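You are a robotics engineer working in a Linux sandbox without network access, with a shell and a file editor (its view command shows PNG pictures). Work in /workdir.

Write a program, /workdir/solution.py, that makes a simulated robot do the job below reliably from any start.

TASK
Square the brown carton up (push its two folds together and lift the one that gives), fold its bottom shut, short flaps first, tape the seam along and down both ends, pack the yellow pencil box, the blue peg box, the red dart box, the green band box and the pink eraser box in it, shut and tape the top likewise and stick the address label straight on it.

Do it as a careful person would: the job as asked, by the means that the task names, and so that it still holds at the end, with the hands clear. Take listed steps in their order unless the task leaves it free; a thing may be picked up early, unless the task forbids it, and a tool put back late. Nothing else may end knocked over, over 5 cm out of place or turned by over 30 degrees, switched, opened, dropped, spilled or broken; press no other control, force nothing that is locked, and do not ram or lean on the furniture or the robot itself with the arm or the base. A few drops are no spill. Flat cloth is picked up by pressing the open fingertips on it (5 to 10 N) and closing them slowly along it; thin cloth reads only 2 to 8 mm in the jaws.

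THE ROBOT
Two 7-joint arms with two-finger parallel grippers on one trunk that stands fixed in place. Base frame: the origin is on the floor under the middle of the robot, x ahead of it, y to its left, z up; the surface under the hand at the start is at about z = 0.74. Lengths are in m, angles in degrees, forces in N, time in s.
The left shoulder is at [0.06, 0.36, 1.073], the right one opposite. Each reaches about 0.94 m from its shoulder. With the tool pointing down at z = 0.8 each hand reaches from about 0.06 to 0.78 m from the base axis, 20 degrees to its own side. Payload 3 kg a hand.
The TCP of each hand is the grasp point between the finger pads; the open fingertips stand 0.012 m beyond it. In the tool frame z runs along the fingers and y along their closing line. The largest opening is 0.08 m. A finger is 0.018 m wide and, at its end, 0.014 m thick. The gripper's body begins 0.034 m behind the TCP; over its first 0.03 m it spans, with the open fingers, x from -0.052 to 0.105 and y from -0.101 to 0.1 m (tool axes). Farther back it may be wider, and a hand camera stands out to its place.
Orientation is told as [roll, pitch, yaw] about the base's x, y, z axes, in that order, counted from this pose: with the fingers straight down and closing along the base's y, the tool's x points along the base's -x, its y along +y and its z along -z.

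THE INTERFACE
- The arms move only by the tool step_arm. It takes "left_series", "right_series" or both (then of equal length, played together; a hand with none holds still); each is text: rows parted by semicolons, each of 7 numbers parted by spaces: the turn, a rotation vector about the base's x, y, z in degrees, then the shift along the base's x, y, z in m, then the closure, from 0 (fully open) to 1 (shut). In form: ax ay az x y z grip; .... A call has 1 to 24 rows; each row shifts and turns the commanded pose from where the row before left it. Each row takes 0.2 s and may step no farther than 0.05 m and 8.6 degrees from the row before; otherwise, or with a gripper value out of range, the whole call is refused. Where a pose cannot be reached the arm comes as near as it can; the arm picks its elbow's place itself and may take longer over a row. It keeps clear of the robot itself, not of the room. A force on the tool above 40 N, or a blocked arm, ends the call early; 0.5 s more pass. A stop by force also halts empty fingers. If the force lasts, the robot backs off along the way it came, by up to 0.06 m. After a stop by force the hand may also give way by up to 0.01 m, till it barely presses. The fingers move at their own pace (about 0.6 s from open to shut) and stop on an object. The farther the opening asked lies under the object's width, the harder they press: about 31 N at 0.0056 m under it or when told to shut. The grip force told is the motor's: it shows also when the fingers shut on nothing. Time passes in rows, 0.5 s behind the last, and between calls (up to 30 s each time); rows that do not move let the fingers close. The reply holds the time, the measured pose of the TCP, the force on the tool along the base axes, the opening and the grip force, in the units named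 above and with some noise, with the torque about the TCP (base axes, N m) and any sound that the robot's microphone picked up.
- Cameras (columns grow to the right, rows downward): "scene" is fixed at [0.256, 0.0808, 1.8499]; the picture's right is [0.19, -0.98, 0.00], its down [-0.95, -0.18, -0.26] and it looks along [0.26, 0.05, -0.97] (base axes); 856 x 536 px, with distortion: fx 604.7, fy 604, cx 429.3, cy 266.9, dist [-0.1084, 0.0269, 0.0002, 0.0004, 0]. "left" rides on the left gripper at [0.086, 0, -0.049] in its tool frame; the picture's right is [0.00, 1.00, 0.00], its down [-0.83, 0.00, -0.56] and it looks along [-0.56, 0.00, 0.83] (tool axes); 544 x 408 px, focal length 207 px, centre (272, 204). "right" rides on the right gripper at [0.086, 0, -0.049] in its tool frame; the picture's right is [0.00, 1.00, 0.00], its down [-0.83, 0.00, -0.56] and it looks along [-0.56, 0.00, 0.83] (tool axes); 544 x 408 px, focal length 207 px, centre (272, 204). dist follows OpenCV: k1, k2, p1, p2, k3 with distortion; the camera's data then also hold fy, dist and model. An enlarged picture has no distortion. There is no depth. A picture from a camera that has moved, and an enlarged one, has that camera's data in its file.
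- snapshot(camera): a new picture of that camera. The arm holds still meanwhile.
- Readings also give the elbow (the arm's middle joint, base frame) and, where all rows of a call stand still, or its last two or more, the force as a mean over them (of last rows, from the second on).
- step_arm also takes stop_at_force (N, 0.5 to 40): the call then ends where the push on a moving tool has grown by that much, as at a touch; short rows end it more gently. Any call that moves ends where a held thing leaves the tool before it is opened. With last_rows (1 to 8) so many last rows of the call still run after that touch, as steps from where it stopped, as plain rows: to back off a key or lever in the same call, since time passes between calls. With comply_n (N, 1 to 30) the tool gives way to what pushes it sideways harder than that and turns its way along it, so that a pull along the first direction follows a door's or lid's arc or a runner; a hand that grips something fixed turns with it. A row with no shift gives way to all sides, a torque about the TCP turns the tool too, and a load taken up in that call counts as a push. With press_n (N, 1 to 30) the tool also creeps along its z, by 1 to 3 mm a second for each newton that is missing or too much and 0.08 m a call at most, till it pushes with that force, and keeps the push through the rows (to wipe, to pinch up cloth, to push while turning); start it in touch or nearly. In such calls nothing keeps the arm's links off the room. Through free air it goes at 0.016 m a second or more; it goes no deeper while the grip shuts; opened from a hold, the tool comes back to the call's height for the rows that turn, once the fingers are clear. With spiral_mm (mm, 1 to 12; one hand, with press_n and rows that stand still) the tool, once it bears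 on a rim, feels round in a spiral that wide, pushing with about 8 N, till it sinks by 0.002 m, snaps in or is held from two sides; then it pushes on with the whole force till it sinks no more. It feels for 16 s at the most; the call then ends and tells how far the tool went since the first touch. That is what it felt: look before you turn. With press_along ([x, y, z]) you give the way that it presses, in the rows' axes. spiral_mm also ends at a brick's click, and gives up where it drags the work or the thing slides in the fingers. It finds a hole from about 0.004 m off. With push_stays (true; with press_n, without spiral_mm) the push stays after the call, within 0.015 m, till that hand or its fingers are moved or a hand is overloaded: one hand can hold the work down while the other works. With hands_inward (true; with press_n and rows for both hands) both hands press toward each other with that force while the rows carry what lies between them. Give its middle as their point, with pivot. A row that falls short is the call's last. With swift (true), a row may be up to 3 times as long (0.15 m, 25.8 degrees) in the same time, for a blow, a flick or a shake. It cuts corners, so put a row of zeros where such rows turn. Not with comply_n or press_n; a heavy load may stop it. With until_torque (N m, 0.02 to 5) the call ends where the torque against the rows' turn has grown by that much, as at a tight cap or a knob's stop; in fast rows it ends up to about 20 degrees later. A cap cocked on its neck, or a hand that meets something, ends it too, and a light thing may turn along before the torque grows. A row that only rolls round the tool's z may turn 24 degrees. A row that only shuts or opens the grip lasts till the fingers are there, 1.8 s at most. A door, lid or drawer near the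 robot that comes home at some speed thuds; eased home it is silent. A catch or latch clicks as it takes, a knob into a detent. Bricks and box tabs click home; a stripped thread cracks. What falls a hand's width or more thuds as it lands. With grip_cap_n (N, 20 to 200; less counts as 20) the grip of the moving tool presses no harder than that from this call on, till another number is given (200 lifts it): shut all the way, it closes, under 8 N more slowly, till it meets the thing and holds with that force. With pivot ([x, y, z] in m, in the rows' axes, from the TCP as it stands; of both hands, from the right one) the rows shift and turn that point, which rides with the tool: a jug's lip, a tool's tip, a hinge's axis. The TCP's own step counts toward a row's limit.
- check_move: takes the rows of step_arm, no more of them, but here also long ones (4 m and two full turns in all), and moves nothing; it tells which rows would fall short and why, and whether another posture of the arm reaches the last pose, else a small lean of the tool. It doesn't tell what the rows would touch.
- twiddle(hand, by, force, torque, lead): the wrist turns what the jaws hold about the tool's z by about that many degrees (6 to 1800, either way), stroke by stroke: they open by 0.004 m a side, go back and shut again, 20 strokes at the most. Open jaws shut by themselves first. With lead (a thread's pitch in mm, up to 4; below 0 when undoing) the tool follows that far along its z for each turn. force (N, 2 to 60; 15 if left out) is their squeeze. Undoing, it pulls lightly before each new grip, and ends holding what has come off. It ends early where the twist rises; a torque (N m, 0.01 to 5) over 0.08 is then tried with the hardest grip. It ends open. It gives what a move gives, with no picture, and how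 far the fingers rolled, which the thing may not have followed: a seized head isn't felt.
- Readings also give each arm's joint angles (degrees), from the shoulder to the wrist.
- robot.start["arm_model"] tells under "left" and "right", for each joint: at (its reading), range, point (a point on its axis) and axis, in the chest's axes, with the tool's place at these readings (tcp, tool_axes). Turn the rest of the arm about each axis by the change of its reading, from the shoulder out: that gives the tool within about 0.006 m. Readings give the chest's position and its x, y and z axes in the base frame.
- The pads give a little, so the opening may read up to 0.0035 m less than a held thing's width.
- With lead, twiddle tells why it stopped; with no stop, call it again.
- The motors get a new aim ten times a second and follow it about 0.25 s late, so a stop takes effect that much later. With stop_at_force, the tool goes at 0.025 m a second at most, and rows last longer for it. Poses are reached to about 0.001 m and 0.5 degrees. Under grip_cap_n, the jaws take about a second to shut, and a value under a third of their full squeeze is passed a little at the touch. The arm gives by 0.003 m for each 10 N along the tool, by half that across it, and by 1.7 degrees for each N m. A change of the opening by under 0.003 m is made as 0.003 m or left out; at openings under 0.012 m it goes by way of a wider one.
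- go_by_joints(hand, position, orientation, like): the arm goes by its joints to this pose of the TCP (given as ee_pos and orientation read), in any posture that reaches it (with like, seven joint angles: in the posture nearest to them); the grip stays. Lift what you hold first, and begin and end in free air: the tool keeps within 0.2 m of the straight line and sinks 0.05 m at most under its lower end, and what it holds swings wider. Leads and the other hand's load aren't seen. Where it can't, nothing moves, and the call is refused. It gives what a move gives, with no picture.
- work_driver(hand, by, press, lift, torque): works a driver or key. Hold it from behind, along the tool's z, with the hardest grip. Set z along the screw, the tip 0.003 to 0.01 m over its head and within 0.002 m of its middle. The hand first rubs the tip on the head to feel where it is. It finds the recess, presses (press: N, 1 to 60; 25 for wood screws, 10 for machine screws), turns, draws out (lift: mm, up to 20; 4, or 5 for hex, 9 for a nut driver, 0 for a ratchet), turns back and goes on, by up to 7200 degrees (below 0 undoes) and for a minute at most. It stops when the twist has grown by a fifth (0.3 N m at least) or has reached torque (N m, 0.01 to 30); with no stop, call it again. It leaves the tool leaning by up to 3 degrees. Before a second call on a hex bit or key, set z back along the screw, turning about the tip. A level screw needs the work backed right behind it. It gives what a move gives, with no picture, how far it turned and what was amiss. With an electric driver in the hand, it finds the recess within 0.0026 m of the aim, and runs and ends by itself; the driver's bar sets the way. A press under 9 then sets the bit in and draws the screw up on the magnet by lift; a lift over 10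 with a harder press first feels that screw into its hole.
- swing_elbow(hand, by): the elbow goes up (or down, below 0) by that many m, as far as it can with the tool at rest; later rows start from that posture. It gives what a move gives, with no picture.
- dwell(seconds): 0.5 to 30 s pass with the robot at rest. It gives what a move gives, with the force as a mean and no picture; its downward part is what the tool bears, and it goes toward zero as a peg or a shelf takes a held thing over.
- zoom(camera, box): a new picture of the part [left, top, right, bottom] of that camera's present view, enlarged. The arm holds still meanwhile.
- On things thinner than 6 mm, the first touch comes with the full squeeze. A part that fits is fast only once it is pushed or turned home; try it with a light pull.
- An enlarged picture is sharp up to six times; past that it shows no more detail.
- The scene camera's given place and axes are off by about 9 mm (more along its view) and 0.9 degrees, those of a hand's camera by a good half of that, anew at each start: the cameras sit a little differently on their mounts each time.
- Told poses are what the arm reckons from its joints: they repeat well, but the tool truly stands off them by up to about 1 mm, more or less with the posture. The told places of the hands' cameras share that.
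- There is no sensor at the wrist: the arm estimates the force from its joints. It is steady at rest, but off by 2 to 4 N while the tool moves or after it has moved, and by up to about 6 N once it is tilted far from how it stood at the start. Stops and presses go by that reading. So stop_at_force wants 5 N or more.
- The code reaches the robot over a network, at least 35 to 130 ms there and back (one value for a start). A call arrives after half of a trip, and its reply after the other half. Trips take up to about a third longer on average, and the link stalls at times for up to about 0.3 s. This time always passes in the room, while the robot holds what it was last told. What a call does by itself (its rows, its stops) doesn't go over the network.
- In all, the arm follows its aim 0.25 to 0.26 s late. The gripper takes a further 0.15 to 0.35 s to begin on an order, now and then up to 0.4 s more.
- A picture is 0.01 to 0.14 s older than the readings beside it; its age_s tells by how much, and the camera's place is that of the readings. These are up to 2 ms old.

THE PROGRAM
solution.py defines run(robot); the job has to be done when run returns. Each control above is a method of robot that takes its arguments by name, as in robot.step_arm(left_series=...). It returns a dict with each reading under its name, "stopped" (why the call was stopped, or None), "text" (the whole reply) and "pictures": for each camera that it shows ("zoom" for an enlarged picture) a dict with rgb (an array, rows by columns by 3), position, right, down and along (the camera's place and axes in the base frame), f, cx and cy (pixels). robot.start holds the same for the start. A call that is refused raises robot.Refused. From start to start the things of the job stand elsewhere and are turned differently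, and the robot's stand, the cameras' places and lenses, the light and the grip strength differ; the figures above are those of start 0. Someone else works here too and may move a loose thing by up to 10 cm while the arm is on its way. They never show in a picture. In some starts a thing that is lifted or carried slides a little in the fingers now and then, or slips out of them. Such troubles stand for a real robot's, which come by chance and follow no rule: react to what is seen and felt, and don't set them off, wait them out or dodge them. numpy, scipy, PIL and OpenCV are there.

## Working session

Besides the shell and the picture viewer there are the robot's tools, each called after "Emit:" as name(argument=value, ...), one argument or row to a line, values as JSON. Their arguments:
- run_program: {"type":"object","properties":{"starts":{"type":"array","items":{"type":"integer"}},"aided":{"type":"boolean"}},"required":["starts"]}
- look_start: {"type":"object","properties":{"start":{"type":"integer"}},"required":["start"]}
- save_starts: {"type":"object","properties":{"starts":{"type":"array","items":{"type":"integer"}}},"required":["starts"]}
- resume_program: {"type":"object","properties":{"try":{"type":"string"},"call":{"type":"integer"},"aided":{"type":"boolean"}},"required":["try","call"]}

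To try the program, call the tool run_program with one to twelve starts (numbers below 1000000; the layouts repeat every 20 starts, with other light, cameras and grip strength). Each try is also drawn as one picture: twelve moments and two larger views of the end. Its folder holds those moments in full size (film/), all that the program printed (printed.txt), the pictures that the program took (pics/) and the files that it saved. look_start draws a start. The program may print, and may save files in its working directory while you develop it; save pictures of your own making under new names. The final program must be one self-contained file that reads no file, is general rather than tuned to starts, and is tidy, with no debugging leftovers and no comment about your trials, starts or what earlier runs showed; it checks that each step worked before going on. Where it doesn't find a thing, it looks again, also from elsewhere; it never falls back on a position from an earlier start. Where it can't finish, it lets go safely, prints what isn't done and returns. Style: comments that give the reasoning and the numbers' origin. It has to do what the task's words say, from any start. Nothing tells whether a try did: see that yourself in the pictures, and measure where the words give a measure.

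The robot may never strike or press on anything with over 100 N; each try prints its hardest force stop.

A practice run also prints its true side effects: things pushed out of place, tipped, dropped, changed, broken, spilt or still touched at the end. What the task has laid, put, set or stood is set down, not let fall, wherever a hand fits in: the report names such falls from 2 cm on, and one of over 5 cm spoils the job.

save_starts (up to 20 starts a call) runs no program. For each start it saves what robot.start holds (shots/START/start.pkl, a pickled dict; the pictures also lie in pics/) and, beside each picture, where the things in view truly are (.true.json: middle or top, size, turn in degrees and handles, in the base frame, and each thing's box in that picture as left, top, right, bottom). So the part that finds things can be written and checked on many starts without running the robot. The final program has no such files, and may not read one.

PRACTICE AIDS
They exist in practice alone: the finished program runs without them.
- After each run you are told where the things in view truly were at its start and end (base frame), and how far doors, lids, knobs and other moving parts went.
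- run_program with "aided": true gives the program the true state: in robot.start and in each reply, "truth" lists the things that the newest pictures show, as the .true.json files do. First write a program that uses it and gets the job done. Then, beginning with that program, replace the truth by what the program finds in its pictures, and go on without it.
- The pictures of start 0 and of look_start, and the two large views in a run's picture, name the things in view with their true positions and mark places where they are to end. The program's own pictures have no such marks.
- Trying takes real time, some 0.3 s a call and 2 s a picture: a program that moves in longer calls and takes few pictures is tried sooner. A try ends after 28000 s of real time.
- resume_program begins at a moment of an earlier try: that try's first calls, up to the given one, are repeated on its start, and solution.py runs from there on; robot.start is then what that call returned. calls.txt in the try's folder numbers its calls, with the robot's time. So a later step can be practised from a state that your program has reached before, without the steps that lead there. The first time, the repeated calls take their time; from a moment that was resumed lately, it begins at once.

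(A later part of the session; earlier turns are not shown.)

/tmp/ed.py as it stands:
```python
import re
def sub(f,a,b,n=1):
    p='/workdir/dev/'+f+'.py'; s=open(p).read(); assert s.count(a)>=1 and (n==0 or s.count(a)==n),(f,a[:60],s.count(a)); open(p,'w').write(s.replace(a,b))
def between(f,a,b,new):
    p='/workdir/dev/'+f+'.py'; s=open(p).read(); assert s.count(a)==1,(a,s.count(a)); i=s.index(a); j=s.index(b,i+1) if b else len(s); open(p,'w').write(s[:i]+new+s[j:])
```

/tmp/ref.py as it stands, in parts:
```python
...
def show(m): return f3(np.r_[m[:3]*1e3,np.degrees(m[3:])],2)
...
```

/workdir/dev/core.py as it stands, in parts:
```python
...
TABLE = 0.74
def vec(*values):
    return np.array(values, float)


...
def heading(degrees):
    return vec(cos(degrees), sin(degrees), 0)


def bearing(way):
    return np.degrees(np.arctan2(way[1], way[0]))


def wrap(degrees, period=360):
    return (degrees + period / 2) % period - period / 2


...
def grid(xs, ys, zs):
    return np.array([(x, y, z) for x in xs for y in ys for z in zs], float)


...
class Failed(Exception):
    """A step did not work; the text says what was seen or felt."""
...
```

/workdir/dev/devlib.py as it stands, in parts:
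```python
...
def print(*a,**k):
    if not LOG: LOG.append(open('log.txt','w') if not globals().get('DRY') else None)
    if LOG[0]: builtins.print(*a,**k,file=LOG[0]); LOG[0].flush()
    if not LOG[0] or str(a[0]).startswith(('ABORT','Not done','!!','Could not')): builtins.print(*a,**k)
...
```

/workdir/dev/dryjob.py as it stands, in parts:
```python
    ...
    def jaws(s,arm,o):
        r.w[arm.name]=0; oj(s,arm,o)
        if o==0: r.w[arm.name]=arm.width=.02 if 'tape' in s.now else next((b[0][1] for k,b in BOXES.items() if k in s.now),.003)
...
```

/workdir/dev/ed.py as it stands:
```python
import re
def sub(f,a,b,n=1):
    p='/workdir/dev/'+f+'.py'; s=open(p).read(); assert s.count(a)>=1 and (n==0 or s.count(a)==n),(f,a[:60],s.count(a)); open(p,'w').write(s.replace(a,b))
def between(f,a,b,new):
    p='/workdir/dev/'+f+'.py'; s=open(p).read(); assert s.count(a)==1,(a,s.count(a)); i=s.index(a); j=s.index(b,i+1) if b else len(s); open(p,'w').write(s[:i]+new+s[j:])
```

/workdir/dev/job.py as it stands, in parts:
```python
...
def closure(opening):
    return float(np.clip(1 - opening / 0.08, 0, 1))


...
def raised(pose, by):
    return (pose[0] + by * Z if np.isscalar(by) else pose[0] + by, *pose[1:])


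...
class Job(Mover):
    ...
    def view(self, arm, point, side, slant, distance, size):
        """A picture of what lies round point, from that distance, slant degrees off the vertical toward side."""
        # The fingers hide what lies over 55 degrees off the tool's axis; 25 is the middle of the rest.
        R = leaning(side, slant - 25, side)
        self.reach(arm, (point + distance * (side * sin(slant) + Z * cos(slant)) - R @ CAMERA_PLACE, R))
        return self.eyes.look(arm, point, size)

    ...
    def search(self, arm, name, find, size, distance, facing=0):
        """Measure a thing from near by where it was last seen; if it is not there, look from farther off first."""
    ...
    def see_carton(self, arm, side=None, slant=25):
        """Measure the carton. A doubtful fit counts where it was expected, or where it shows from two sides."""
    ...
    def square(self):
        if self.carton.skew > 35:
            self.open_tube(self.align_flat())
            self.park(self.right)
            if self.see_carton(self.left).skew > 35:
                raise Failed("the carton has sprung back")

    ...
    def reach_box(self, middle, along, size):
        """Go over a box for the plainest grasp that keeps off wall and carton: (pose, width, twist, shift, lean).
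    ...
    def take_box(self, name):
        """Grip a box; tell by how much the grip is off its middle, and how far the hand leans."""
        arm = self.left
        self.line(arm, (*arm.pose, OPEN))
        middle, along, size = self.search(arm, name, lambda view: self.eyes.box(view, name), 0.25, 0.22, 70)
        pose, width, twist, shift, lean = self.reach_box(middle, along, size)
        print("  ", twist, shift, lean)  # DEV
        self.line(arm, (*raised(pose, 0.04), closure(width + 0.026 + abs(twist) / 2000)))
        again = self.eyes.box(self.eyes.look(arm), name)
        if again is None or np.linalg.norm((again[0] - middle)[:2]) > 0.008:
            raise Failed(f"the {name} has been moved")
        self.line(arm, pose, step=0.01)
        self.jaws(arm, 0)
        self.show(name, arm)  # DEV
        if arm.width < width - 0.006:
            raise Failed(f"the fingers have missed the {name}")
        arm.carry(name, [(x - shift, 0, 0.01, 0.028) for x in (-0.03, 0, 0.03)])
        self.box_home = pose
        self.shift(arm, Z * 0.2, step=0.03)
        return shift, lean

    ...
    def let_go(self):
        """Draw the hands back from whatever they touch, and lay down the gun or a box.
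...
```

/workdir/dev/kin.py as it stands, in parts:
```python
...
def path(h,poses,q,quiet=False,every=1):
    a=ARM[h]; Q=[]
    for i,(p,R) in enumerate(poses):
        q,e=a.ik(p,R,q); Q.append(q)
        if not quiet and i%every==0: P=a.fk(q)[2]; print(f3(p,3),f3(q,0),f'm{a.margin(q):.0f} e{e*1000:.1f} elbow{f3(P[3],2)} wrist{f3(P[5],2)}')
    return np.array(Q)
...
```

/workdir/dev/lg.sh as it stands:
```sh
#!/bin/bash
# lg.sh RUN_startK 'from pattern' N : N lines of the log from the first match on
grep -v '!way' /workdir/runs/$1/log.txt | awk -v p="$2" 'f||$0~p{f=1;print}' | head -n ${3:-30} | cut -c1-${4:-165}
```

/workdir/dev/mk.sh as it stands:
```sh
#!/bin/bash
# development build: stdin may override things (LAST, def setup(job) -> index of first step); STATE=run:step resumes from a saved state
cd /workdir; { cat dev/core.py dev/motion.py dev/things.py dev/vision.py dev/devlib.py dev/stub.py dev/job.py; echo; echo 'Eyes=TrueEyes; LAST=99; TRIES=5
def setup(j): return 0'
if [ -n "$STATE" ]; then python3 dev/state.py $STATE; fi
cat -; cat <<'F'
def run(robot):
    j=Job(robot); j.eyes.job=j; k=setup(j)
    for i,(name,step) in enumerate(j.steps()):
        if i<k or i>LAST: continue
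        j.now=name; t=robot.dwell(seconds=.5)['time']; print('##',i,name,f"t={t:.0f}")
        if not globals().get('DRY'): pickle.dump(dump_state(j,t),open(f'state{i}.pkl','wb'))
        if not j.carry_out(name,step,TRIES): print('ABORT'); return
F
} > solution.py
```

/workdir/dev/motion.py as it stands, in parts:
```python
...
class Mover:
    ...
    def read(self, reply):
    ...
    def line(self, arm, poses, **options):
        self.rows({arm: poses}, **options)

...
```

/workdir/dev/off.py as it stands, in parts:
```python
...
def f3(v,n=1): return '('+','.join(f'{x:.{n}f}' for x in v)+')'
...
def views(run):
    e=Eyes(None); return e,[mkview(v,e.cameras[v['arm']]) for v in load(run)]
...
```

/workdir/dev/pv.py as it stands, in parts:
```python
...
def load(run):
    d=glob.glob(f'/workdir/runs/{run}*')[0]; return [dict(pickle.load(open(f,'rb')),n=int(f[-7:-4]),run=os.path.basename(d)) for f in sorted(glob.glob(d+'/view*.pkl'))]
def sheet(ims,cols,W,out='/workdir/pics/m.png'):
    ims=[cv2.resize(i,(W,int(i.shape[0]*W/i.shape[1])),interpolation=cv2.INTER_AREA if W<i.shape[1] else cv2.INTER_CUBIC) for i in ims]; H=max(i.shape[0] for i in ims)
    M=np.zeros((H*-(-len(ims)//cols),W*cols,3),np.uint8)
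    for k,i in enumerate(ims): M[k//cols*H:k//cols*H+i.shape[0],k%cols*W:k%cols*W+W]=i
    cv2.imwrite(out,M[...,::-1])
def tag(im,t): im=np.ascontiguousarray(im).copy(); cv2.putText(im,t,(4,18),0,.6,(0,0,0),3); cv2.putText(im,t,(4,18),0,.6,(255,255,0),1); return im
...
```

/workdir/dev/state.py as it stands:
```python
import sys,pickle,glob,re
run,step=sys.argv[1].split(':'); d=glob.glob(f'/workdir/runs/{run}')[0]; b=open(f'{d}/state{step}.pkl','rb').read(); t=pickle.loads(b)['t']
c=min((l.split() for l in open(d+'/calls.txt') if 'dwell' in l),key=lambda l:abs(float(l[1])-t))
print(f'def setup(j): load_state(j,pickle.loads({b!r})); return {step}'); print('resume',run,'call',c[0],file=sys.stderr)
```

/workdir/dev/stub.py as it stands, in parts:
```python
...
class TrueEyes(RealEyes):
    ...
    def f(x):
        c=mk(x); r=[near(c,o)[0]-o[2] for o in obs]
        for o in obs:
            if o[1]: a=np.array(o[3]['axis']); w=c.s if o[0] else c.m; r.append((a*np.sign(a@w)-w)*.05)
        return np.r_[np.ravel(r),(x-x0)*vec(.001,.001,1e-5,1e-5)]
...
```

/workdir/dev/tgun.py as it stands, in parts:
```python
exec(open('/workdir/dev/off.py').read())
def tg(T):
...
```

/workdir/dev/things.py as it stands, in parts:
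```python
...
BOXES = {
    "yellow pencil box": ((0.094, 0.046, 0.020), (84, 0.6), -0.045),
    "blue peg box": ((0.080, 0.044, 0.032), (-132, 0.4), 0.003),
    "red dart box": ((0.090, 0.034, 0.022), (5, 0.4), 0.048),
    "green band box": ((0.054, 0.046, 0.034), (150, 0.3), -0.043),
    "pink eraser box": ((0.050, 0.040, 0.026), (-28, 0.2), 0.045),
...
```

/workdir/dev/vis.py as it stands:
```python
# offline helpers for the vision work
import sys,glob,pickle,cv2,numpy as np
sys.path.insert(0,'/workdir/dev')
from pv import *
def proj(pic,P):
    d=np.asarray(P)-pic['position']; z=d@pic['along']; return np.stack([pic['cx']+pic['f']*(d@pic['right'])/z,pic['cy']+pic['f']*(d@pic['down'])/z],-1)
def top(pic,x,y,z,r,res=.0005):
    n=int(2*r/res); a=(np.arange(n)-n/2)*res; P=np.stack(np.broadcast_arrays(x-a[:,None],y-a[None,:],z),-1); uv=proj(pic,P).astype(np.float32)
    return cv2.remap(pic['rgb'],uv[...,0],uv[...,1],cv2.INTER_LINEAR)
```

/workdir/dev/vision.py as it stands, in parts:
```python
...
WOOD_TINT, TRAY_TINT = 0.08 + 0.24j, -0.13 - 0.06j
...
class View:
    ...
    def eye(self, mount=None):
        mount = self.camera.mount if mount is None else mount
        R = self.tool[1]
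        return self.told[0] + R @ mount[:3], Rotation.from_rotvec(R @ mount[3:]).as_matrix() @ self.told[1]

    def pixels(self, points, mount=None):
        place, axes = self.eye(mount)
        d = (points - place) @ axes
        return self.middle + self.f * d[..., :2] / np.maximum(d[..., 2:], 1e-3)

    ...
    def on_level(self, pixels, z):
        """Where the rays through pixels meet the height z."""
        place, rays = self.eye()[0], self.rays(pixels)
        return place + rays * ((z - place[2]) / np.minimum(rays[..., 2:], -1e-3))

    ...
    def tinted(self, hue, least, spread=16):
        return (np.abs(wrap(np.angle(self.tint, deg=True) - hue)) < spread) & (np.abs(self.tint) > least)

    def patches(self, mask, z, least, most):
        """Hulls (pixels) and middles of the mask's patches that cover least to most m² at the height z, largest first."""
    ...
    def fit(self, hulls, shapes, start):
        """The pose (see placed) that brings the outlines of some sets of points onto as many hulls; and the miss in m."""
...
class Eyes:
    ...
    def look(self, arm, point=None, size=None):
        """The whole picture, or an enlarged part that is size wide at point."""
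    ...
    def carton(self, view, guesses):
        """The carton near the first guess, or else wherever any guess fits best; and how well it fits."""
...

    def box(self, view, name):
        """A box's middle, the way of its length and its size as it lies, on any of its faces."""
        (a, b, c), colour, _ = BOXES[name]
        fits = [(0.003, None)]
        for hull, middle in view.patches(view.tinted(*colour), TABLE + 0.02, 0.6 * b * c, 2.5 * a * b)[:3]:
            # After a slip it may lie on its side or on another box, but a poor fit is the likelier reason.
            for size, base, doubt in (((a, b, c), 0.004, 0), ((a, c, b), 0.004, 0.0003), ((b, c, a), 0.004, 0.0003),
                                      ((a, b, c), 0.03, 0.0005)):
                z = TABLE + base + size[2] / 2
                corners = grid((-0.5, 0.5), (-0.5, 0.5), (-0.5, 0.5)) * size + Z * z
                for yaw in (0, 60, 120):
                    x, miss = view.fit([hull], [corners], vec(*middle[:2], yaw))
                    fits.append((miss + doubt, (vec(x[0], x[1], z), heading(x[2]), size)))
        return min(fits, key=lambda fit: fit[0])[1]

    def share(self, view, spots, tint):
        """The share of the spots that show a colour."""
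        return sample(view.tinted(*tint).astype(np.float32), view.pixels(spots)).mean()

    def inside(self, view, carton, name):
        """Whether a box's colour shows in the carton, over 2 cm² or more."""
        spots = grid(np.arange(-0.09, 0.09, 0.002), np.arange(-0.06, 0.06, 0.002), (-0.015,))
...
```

Emit:
resume_program(
  try="084_start104",
  call=112,
  aided=true,
)

```text
start 104: the program ran to its end; ended at 436 s after 122 calls; force stops 0; side effects: none; picture: runs/091_start104/film.png
truly, at the start (base frame, m): brown carton middle [0.434, 0.097, 0.742], turned -90.0 degrees; yellow pencil box middle [0.47, 0.457, 0.754], turned 65.0 degrees; brown carton inside top [0.394, 0.097, 0.813], turned -90.0 degrees; blue peg box middle [0.546, 0.419, 0.76], turned 65.0 degrees; red dart box middle [0.624, 0.386, 0.755], turned 65.0 degrees; green band box middle [0.548, 0.541, 0.761], turned 65.0 degrees; pink eraser box middle [0.638, 0.499, 0.757], turned 65.0 degrees; address label middle [0.487, -0.437, 0.815], turned -61.0 degrees; grey stock tray middle [0.567, 0.464, 0.746], turned 65.0 degrees; brown carton back top flap middle [0.515, -0.043, 0.751], turned to 0.0 degrees (shut 90.0, open 0.0); brown carton back wall middle [0.434, -0.043, 0.751], turned to 178.0 degrees (shut 90.0, open 0.0); brown carton front top flap middle [0.515, 0.097, 0.742], turned to 0.0 degrees (shut 90.0, open 0.0); brown carton left top flap middle [0.511, 0.127, 0.748], turned to 0.0 degrees (shut 90.0, open 0.0); red tape gun middle [0.502, -0.217, 0.769], turned -3.0 degrees; brown carton back bottom flap middle [0.352, -0.043, 0.751], turned to 0.0 degrees (shut 90.0, open 0.0); brown carton left wall middle [0.434, 0.127, 0.748],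 turned to 2.0 degrees (shut 90.0, open 0.0)
truly, at the end (base frame, m): brown carton middle [0.478, 0.145, 0.856], turned 178.0 degrees; brown carton inside top [0.475, 0.074, 0.896], turned 178.0 degrees; blue peg box middle [0.546, 0.419, 0.76], turned 65.0 degrees; red dart box middle [0.624, 0.386, 0.755], turned 65.0 degrees; green band box middle [0.548, 0.541, 0.761], turned 65.0 degrees; pink eraser box middle [0.638, 0.499, 0.757], turned 65.0 degrees; address label middle [0.487, -0.437, 0.815], turned -61.0 degrees; red tape gun middle [0.502, -0.218, 0.769], turned -3.0 degrees; brown carton left bottom flap middle [0.541, 0.071, 0.898], turned to 89.7 degrees (shut 90.0, open 0.0); brown carton front bottom flap middle [0.476, 0.11, 0.902], turned to 90.1 degrees (shut 90.0, open 0.0); brown carton left wall middle [0.576, 0.07, 0.856], turned to 89.5 degrees (shut 90.0, open 0.0); brown carton back bottom flap middle [0.473, 0.038, 0.902], turned to 89.9 degrees (shut 90.0, open 0.0); label feeder middle [0.51, -0.424, 0.777], turned -61.0 degrees; brown carton right bottom flap middle [0.408, 0.076, 0.898], turned to 89.7 degrees (shut 90.0, open 0.0); brown carton back wall middle [0.471, 0.002, 0.856], turned to 90.5 degrees (shut 90.0, open 0.0); brown carton back top flap middle [0.471, 0.002, 0.775], turned to 0.8 degrees (shut 90.0, open 0.0)
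truly, parts that move: brown carton back top flap turns from 90 (shut) to 0 (open) degrees: 0 at the start, 0 to 1.7 on the way, 0.8 at the end; brown carton back wall turns from 90 (shut) to 0 (open) degrees: 178 at the start, 90.4 to 178 on the way, 90.5 at the end; brown carton front top flap turns from 90 (shut) to 0 (open) degrees: 0 at the start, 0 to 1.9 on the way, 1.9 at the end; brown carton left top flap turns from 90 (shut) to 0 (open) degrees: 0 at the start, 0 to 0 on the way, 0 at the end; brown carton back bottom flap turns from 90 (shut) to 0 (open) degrees: 0 at the start, 0 to 90.1 on the way, 89.9 at the end; brown carton left wall turns from 90 (shut) to 0 (open) degrees: 2 at the start, 2 to 89.5 on the way, 89.5 at the end; brown carton right bottom flap turns from 90 (shut) to 0 (open) degrees: 89.6 at the start, 87.2 to 89.7 on the way, 89.7 at the end; brown carton right wall turns from 90 (shut) to 0 (open) degrees: 89.5 at the start, 89.5 to 89.6 on the way, 89.5 at the end
```

```bash
cd /workdir; dev/lg.sh 091_start104 '^## 4' 64 130 | grep -v 'gun.. None\|!plan' | head -24
```

```text
## 4 tape the bottom t=246
    gun21 tilt 92 (0.312,-0.264,0.770) 20 err (-11.6,11.3,1.6) -2.3
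    gun22 tilt 91 (0.312,-0.257,0.779) 21 err (-11.7,18.0,10.8) -1.4
[tipped] |R (386,-245,938) e(-0.6,-0.8,-0.2) F(-1.1,-0.8,-0.3) w0.0
    gun27 tilt 35 (0.330,-0.308,0.788) -7 err (-3.0,3.8,19.6) -1.6
    gun28 tilt 35 (0.329,-0.308,0.788) -7 err (-3.2,3.6,19.8) -1.6
[gun 27.1] |R (329,-308,788) e(-0.2,-0.2,-0.3) F(-1.6,-0.4,0.5) w22.0
[laid] |R (463,-232,770) e(0.4,-0.1,2.2) F(0.9,-0.1,2.1) w22.0
[shut] |L (400,77,918) e(0.5,-1.0,4.6) F(1.7,0.8,10.6) w62.6
   standing (0.471,0.075) d(-1,1) yaw -3.3 skew 0.0 (90,90,90,90) q0.63 err (-2.2,1.1) 0.0 -0.2 
   dark 0.73
    gun32 (0.464,-0.232,0.768) -3 
[gun 26.5] |R (464,-233,768) e(0.3,-0.5,0.0) F(1.7,-1.9,0.9) w22.0
   in hand (-0.3,-0.3,0.3)
[(96.0,-126.0,-39.0) M -0.09] |R (649,65,1034) e(0.1,-0.4,-0.5) F(-0.2,-2.7,-4.0) w22.0
[(96.0,-109.0,-39.0) M 0.67] |R (634,66,1035) e(1.5,-0.6,0.0) F(2.9,-2.3,-3.3) w22.0 rip
[(96.0,-107.0,-4.0) M 0.69] |R (631,66,1071) e(1.0,-1.1,0.8) F(3.6,-1.7,-4.7) w22.0 rip
[(100.0,-88.0,13.0) M -0.27] |R (623,68,1085) e(0.3,0.2,1.7) F(0.3,-1.8,1.8) w22.0 rip
[(100.0,0.0,13.0) M -0.56] |R (536,73,1084) e(0.6,0.3,1.3) F(0.4,-1.8,4.3) w22.0 rip rip
[(55.0,60.0,12.0) M 0.33] |R (338,84,1079) e(-1.2,-0.1,0.2) F(0.2,-1.5,3.2) w22.0 rip rip rip
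   in hand (0.7,-1.1,-0.5)
[(25.0,100.0,13.0) M 0.39] |R (228,90,1021) e(-0.6,-0.4,-0.9) F(0.2,-0.8,1.2) w22.0 rip rip
[(22.0,118.0,-12.0) M -0.06] |R (204,91,988) e(-0.9,-0.6,-1.0) F(-0.4,-1.9,-4.8) w22.0
[(22.0,112.0,-14.0) M -0.65] |R (208,91,986) e(-3.0,0.4,-1.5) F(-5.1,-0.4,-4.0) w22.0 rip
```

```bash
cd /workdir; awk '$2>495 && $2<512' runs/084_start102/calls.txt | tr '\n' ';' ; cat > /tmp/s102.txt <<'E'
LAST=12; TRIES=4
_setup=setup
def setup(j):
    sc=j.see_carton; j.see_carton=lambda *a:None; k=_setup(j); del j.see_carton
    for a in j.arms: a.pose=a.measured; a.grip=closure(a.width)
    j.work_x=j.carton.x; j.seen['pink eraser box']=vec(.54,.114,.76)
    j.now='x'; j.let_go(); j.see_carton(j.left); return k
E
STATE=084_start102:11 dev/mk.sh < /tmp/s102.txt
```

```text
280 495.5 s step_arm;281 495.6 s snapshot;282 497.2 s step_arm;283 499.0 s step_arm;284 500.1 s dwell;285 502.2 s step_arm;286 504.2 s go_by_joints;287 504.3 s zoom;288 505.6 s step_arm;289 506.7 s dwell;290 508.7 s step_arm;291 509.9 s step_arm;292 511.0 s dwell;resume 084_start102 call 274
```

Emit:
resume_program(
  try="084_start102",
  call=287,
  aided=true,
)

```text
start 102: the program ran to its end; ended at 815 s after 170 calls; force stops 0; side effects: none; picture: runs/092_start102/film.png
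truly, at the start (base frame, m): brown carton middle [0.567, 0.186, 0.742], turned -102.0 degrees; yellow pencil box middle [0.821, 0.501, 0.754], turned -101.0 degrees; brown carton inside top [0.528, 0.194, 0.813], turned -102.0 degrees; blue peg box middle [0.738, 0.52, 0.76], turned -101.0 degrees; red dart box middle [0.655, 0.534, 0.755], turned -101.0 degrees; green band box middle [0.766, 0.4, 0.761], turned -101.0 degrees; pink eraser box middle [0.668, 0.42, 0.757], turned -101.0 degrees; address label middle [0.625, -0.361, 0.815], turned -89.0 degrees; brown carton right bottom flap middle [0.457, 0.035, 0.744], turned to -0.0 degrees (shut 90.0, open 0.0); brown carton back bottom flap middle [0.459, 0.065, 0.751], turned to 0.0 degrees (shut 90.0, open 0.0); brown carton right wall middle [0.533, 0.019, 0.744], turned to 2.0 degrees (shut 90.0, open 0.0); brown carton back wall middle [0.539, 0.049, 0.751], turned to 178.0 degrees (shut 90.0, open 0.0); red tape gun middle [0.589, -0.155, 0.769], turned 2.0 degrees; brown carton right top flap middle [0.609, 0.004, 0.744], turned to -0.0 degrees (shut 90.0, open 0.0); brown carton back top flap middle [0.619, 0.032, 0.751], turned to 0.0 degrees (shut 90.0, open 0.0); brown carton left bottom flap middle [0.497, 0.231, 0.748], turned to 0.0 degrees (shut 90.0, open 0.0)
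truly, at the end (base frame, m): brown carton middle [0.523, 0.011, 0.787], turned -3.0 degrees; pink eraser box middle [0.491, 0.154, 0.76], turned -104.0 degrees; address label middle [0.625, -0.361, 0.815], turned -89.0 degrees; brown carton back top flap middle [0.517, -0.133, 0.869], turned to 0.0 degrees (shut 90.0, open 0.0); label feeder middle [0.651, -0.361, 0.777], turned -89.0 degrees; brown carton front top flap middle [0.524, 0.011, 0.869], turned to -0.2 degrees (shut 90.0, open 0.0); red tape gun middle [0.587, -0.202, 0.769], turned -1.0 degrees; brown carton back wall middle [0.517, -0.133, 0.787], turned to 90.3 degrees (shut 90.0, open 0.0); brown carton left top flap middle [0.419, -0.056, 0.865], turned to 0.5 degrees (shut 90.0, open 0.0)
truly, parts that move: brown carton right bottom flap turns from 90 (shut) to 0 (open) degrees: -0 at the start, -0 to 108.2 on the way, 89.8 at the end; brown carton back bottom flap turns from 90 (shut) to 0 (open) degrees: 0 at the start, -1.1 to 90.3 on the way, 90 at the end; brown carton right wall turns from 90 (shut) to 0 (open) degrees: 2 at the start, 2 to 135 on the way, 89.7 at the end; brown carton back wall turns from 90 (shut) to 0 (open) degrees: 178 at the start, 45 to 178 on the way, 90.3 at the end; brown carton right top flap turns from 90 (shut) to 0 (open) degrees: -0 at the start, -0 to 0.9 on the way, 0.8 at the end; brown carton back top flap turns from 90 (shut) to 0 (open) degrees: 0 at the start, -0.4 to 1.1 on the way, 0 at the end; brown carton left bottom flap turns from 90 (shut) to 0 (open) degrees: 0 at the start, 0 to 108.8 on the way, 89.8 at the end; brown carton front bottom flap turns from 90 (shut) to 0 (open) degrees: 0 at the start, -1.2 to 90.3 on the way, 90.2 at the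 end
Could not pack the pink eraser box: the pink eraser box is not to be seen
Could not pack the pink eraser box: the box lies where the hand cannot take it
Could not pack the pink eraser box: the pink eraser box has been moved
Could not pack the pink eraser box: the pink eraser box has been moved
ABORT
```

```bash
cd /workdir; dev/lg.sh 092_start102 '^## 11' 34 130 | grep -v '!plan' | head -24
```

```text
## 11 pack the pink eraser box t=521
    pink49 None true (0.491,0.154,0.760)
    pink50 None true (0.491,0.154,0.760)
    pink51 None true (0.491,0.154,0.760)
    pink52 None true (0.491,0.154,0.760)
    pink53 None true (0.491,0.154,0.760)
    pink54 None true (0.491,0.154,0.760)
    pink55 None true (0.491,0.154,0.760)
    pink56 None true (0.491,0.154,0.760)
    pink57 None true (0.491,0.154,0.760)
    pink58 None true (0.491,0.154,0.760)
    pink59 None true (0.491,0.154,0.760)
    pink60 None true (0.491,0.154,0.760)
    pink61 None true (0.491,0.154,0.760)
    pink62 None true (0.491,0.154,0.760)
    pink63 None true (0.491,0.154,0.760)
    pink64 None true (0.491,0.154,0.760)
    pink65 None true (0.491,0.154,0.760)
    pink66 None true (0.491,0.154,0.760)
    pink67 None true (0.491,0.154,0.760)
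    pink68 None true (0.491,0.154,0.760)
Could not pack the pink eraser box: the pink eraser box is not to be seen
[] |L (515,255,984) e(0.1,-0.1,0.3) F(0.4,-1.6,-1.6) w80.0 |R (450,-420,1080) e(0.0,0.0,0.0) F(0.5,-2.1,1.0) w71.9
   q (8,-8,1,144,29,42,-93) (-11,-27,2,145,1,63,17)
```

```bash
cd /workdir; dev/lg.sh 092_start102 'Could not' 60 130 | grep -v '!plan\|^   q\|None true\|^\[\]\|{' | head -24;  python3 - <<'E'
import sys; sys.path.insert(0,'/workdir/dev')
from pv import *
V=[v for v in load('092_start102') if v.get('kind')=='pink eraser box']; sheet([tag(v['pic']['rgb'],str(v['n'])) for v in V[:2]+V[4:7]+V[-3:]],4,330)
E
```

```text
Could not pack the pink eraser box: the pink eraser box is not to be seen
   standing (0.520,0.051) d(0,1) yaw -2.7 skew -0.2 (1,0,-0,-0) q0.73 err (-1.7,1.0) 0.1 -0.1 
    pink82 (0.490,0.157,0.769) 78 err (-1.5,3.4,9.0) 1.7
    pink83 (0.489,0.156,0.769) 73 err (-1.5,2.1,9.0) -3.4
    pink86 (0.486,0.155,0.769) 71 err (-4.5,0.8,9.0) -5.5
   standing (0.520,0.050) d(0,-1) yaw -2.8 skew -0.4 (1,1,0,-1) q0.73 err (-1.2,-0.3) -0.2 -0.5 
[pinch] |L (562,-24,895) e(0.2,-0.2,0.2) F(0.4,-1.1,1.0) w3.1
[stood] |L (560,-135,895) e(-0.5,-0.6,0.2) F(2.1,-1.5,1.4) w3.1
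   standing (0.519,-0.061) d(-1,-1) yaw -3.1 skew 0.0 (1,0,0,-1) q0.75 err (-1.2,-0.1) -0.3 0.3 
Could not pack the pink eraser box: the box lies where the hand cannot take it
   standing (0.519,-0.061) d(-0,0) yaw -3.0 skew 0.1 (1,0,1,-1) q0.76 err (-1.6,-0.0) -0.2 0.4 
    pink90 (0.489,0.151,0.769) 77 err (-2.2,-3.1,9.0) 0.7
   0.0 0.0 0.0
Could not pack the pink eraser box: the pink eraser box has been moved
   standing (0.519,-0.061) d(0,-0) yaw -2.9 skew -0.1 (1,-0,0,-1) q0.75 err (-1.3,-0.1) -0.1 0.3 
    pink93 (0.489,0.151,0.769) 77 err (-1.8,-3.4,9.0) 0.7
   0.0 0.0 0.0
Could not pack the pink eraser box: the pink eraser box has been moved
ABORT
```

View /workdir/pics/m.png

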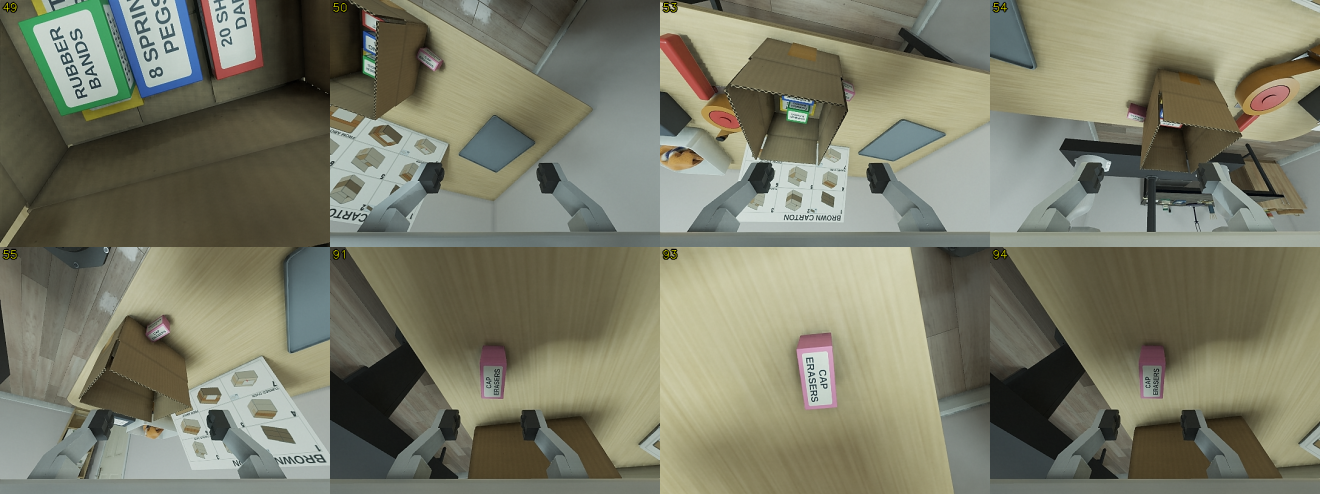

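```bash
cd /workdir; cat > /tmp/v.py <<'E'
exec(open('/workdir/dev/off.py').read())
e,V=views('092_start102'); name='pink eraser box'; ims=[]
for v in V:
    r=v.rec
    if r['n'] not in (50,55,62,82,91,93): continue
    for k,c in r['cams'].items(): vars(e.cameras[k]).update(c)
    (a,b,c),colour,_=BOXES[name]; s=str(r['n'])
    for hull,middle in v.patches(v.tinted(*colour),TABLE+.02,.0001,.02)[:2]:
        s+=f" | {cv2.contourArea(v.on_level(hull,.76)[:,:2].astype(np.float32))*1e4:.1f}cm2 "+f3(middle[:2],3)
        for size,base in (((a,b,c),0),((a,c,b),0),((a,c,b),.004),((b,c,a),0),((b,c,a),.004),((a,b,c),.03)):
            z=TABLE+base+size[2]/2; corners=grid((-.5,.5),(-.5,.5),(-.5,.5))*size+Z*z
            s+=f" {min(v.fit([hull],[corners],vec(*middle[:2],y))[1] for y in (0,60,120))*1e3:.1f}"
    print(s); im=v.rgb.astype(np.uint8).copy(); im[v.tinted(*colour),1]=255; p=v.pixels(vec(.491,.154,.76)).astype(int); h=int(v.f*.07/np.linalg.norm(v.eye()[0]-vec(.491,.154,.76))); ims.append(cv2.resize(cv2.getRectSubPix(im,(2*h,2*h),tuple(map(float,p))),(200,200),interpolation=0))
cv2.imwrite('/workdir/pics/m.png',np.hstack(ims)[...,::-1])
E
python3 /tmp/v.py
```

```text
50 | 12.6cm2 (0.496,0.153) 8.3 6.6 6.9 5.3 5.4 9.9
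55 | 13.9cm2 (0.497,0.149) 7.8 7.1 7.5 7.2 7.5 10.4
62 | 9.2cm2 (0.492,0.158) 9.6 7.3 7.6 5.9 6.2 11.5
82 | 12.5cm2 (0.492,0.155) 7.2 4.2 4.5 2.5 2.6 9.3
91 | 21.5cm2 (0.489,0.148) 3.6 2.0 2.9 2.8 3.7 9.3
93 | 17.1cm2 (0.493,0.158) 3.9 1.7 2.1 0.7 1.1 7.3
```

View /workdir/pics/m.png

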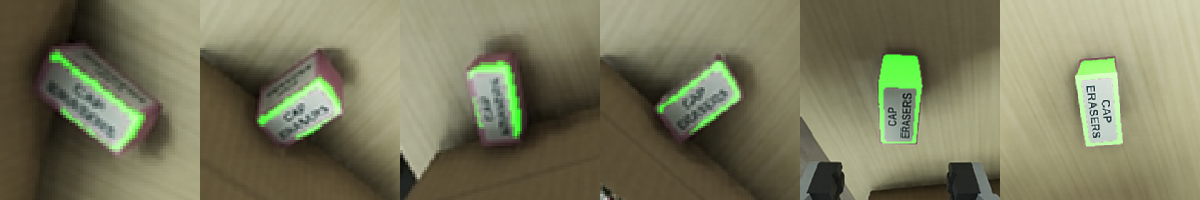

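```bash
cd /workdir; cat > /tmp/e2.py <<'E'
exec(open('/workdir/dev/ed.py').read())
between('vision','    def box(self, view, name):','    def share(self','''    def box(self, view, name):
        """A box's middle, the way of its length and its size as it lies, on any of its faces."""
        (a, b, c), (hue, least), _ = BOXES[name]
        warmer = hue + 0.13 * wrap(np.angle(WOOD_TINT, deg=True) - hue)  # its shaded sides are lit by the table
        fits = []
        for colour in ((hue, least), (warmer, least, 29)):
            for hull, middle in view.patches(view.tinted(*colour), TABLE + 0.02, 0.6 * b * c, 3 * a * b)[:3]:
                pixel = np.linalg.norm(middle - view.eye()[0]) / view.f
                # After a slip it may lie on its side or on another box, but a poor fit is the likelier reason.
                for size, base, doubt in (((a, b, c), 0.003, 0), ((a, c, b), 0.002, 0.0003), ((b, c, a), 0.002, 0.0008),
                                          ((a, b, c), 0.03, 0.0005)):
                    z = TABLE + base + size[2] / 2
                    corners = grid((-0.5, 0.5), (-0.5, 0.5), (-0.5, 0.5)) * size + Z * z
                    for yaw in (0, 60, 120):
                        x, miss = view.fit([hull], [corners], vec(*middle[:2], yaw))
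                        if miss + doubt < 0.0025 + pixel:
                            fits.append((miss + doubt, (vec(x[0], x[1], z), heading(x[2]), size)))
        self.miss = min([f[0] for f in fits] + [1])  # DEV
        return min(fits, key=lambda fit: fit[0])[1] if fits else None

''')
between('job','        middle, along, size = self.search(arm, name, lambda','        self.line(arm, pose, step=0.01)\n        self.jaws(arm, 0)\n        self.show(name','''        found = self.search(arm, name, lambda view: self.eyes.box(view, name), 0.25, 0.22, 70)
        for _ in range(3):  # a last look from just above it tells whether it has been moved meanwhile
            middle, along, size = found
            pose, width, twist, shift, lean = self.reach_box(middle, along, size)
            print("  ", twist, shift, lean)  # DEV
            self.line(arm, (*raised(pose, 0.04), closure(width + 0.026 + abs(twist) / 2000)))
            found = self.eyes.box(self.eyes.look(arm), name)
            if found is None:
                raise Failed(f"the {name} has been moved")
            if np.linalg.norm(found[0] - middle) < 0.008 and abs(wrap(bearing(found[1]) - bearing(along), 180)) < 12:
                break
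            self.shift(arm, Z * 0.05)
        else:
            raise Failed(f"the pictures of the {name} do not agree")
''')
E
python3 /tmp/e2.py; cat > dev/tbox.py <<'E'
exec(open('/workdir/dev/off.py').read())
for run in sys.argv[1:]:
    e,V=views(run); s=run[4:]+':'; E=[]; t0=time.time()
    for v in V:
        r=v.rec; name=r.get('kind')
        if name not in BOXES: continue
        for k,c in r['cams'].items(): vars(e.cameras[k]).update(c)
        t=r['truth'].get(name); b=e.box(v,name)
        if b is None: s+=f" {r['n']}-"*(t is not None); continue
        if t is None: s+=f" [{r['n']} ?{f3(b[0]*1e3,0)}]"; continue
        d=(b[0]-t['centre'])*1e3; a=wrap(bearing(b[1])-t['yaw'],180); E.append([*d,a,e.miss*1e3])
        if np.abs(d).max()>3.5 or abs(a)>4: s+=f" [{r['n']} {name[:4]} m{e.miss*1e3:.1f} {f3(d,0)}{a:.0f}]"
    print(s,len(E),'rms',f3(np.sqrt(np.mean(np.square(E),0))),f'{time.time()-t0:.0f}s')
E
python3 dev/tbox.py 092_start102 084_start10{0,1,2}
```

```text
start102: 49- 51- 52- [53 pink m3.9 (179,-333,-4)-60] [54 pink m3.5 (129,-307,23)-63] [55 pink m2.5 (1,-0,2)5] 57- 58- [59 pink m3.3 (139,-305,23)-70] [60 pink m3.6 (132,-304,23)-61] 63- 64- 65- [66 pink m2.7 (-0,0,2)-5] [67 pink m2.5 (5,-2,-4)-2] 70- 72- 73- [74 pink m4.0 (180,-333,-4)18] [75 pink m3.1 (-7,1,-4)2] [76 pink m2.5 (1,-0,2)5] 78- 79- [80 pink m3.3 (138,-304,23)-70] [81 pink m3.6 (132,-305,23)-60] 84- 85- [90 pink m1.4 (-2,-3,7)1] [93 pink m1.4 (-2,-3,7)1] 26 rms (77.0,162.6,10.5,31.2,2.6) 11s
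start100: 7- 29- 12 rms (2.5,1.0,1.0,0.7,0.9) 5s
start101: [8 pink m4.5 (2,1,-1)-9] 38- [39 red  m1.4 (-4,-1,4)-0] 14 rms (1.2,0.7,1.4,2.5,1.8) 5s
start102: [7 pink m2.2 (-21,94,5)12] [8 pink m4.3 (0,-1,-1)-9] 28- 34- 51- 52- 53- [54 pink m3.5 (139,-306,23)-68] 55- 57- 58- 59- [60 pink m3.5 (139,-306,23)-69] 61- 63- 64- 65- [66 pink m3.5 (139,-305,23)-69] 67- 17 rms (58.7,130.4,9.8,29.1,2.0) 7s
```

```bash
cd /workdir; ls; wc -l dev/*.py dev/*.sh; cat dev/fin.sh dev/mk.sh
```

```text
dev
pics
runs
shots
show_true.py
solution.py
start0
    58 dev/col.py
   192 dev/core.py
    53 dev/devlib.py
     3 dev/dry.py
    42 dev/dryjob.py
     5 dev/ed.py
    27 dev/fake.py
     5 dev/head.py
   806 dev/job.py
   688 dev/job_c10.py
   749 dev/job_c11.py
    45 dev/keep.py
    75 dev/kin.py
     6 dev/lay.py
    23 dev/mont.py
   203 dev/motion.py
    41 dev/off.py
    17 dev/pv.py
     6 dev/rect.py
    10 dev/run.py
    88 dev/st1.py
    49 dev/st2.py
     4 dev/state.py
    90 dev/stub.py
    13 dev/tbox.py
     7 dev/tcal.py
    16 dev/tcart2.py
    22 dev/tcarton.py
    26 dev/tfind.py
    16 dev/tgun.py
    14 dev/thandle.py
    98 dev/things.py
     9 dev/vis.py
   493 dev/vision.py
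   105 dev/vision0.py
   440 dev/vision_c10.py
   468 dev/vision_c11.py
   119 dev/xlib.py
     9 dev/b.sh
     1 dev/dryall.sh
     9 dev/e.sh
     3 dev/fin.sh
     3 dev/lg.sh
    15 dev/mk.sh
  5171 total
#!/bin/bash
# final build
cd /workdir; cat dev/head.py dev/core.py dev/motion.py dev/things.py dev/vision.py dev/job.py dev/run.py | grep -v '# DEV$' > solution.py; python3 -m py_compile solution.py; python3 -m pyflakes solution.py 2>/dev/null; wc -l solution.py
#!/bin/bash
# development build: stdin may override things (LAST, def setup(job) -> index of first step); STATE=run:step resumes from a saved state
cd /workdir; { cat dev/core.py dev/motion.py dev/things.py dev/vision.py dev/devlib.py dev/stub.py dev/job.py; echo; echo 'Eyes=TrueEyes; LAST=99; TRIES=5
def setup(j): return 0'
if [ -n "$STATE" ]; then python3 dev/state.py $STATE; fi
cat -; cat <<'F'
def run(robot):
    j=Job(robot); j.eyes.job=j; k=setup(j)
    for i,(name,step) in enumerate(j.steps()):
        if i<k or i>LAST: continue
        j.now=name; t=robot.dwell(seconds=.5)['time']; print('##',i,name,f"t={t:.0f}")
        if not globals().get('DRY'): pickle.dump(dump_state(j,t),open(f'state{i}.pkl','wb'))
        if not j.carry_out(name,step,TRIES): print('ABORT'); return
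F
} > solution.py
```

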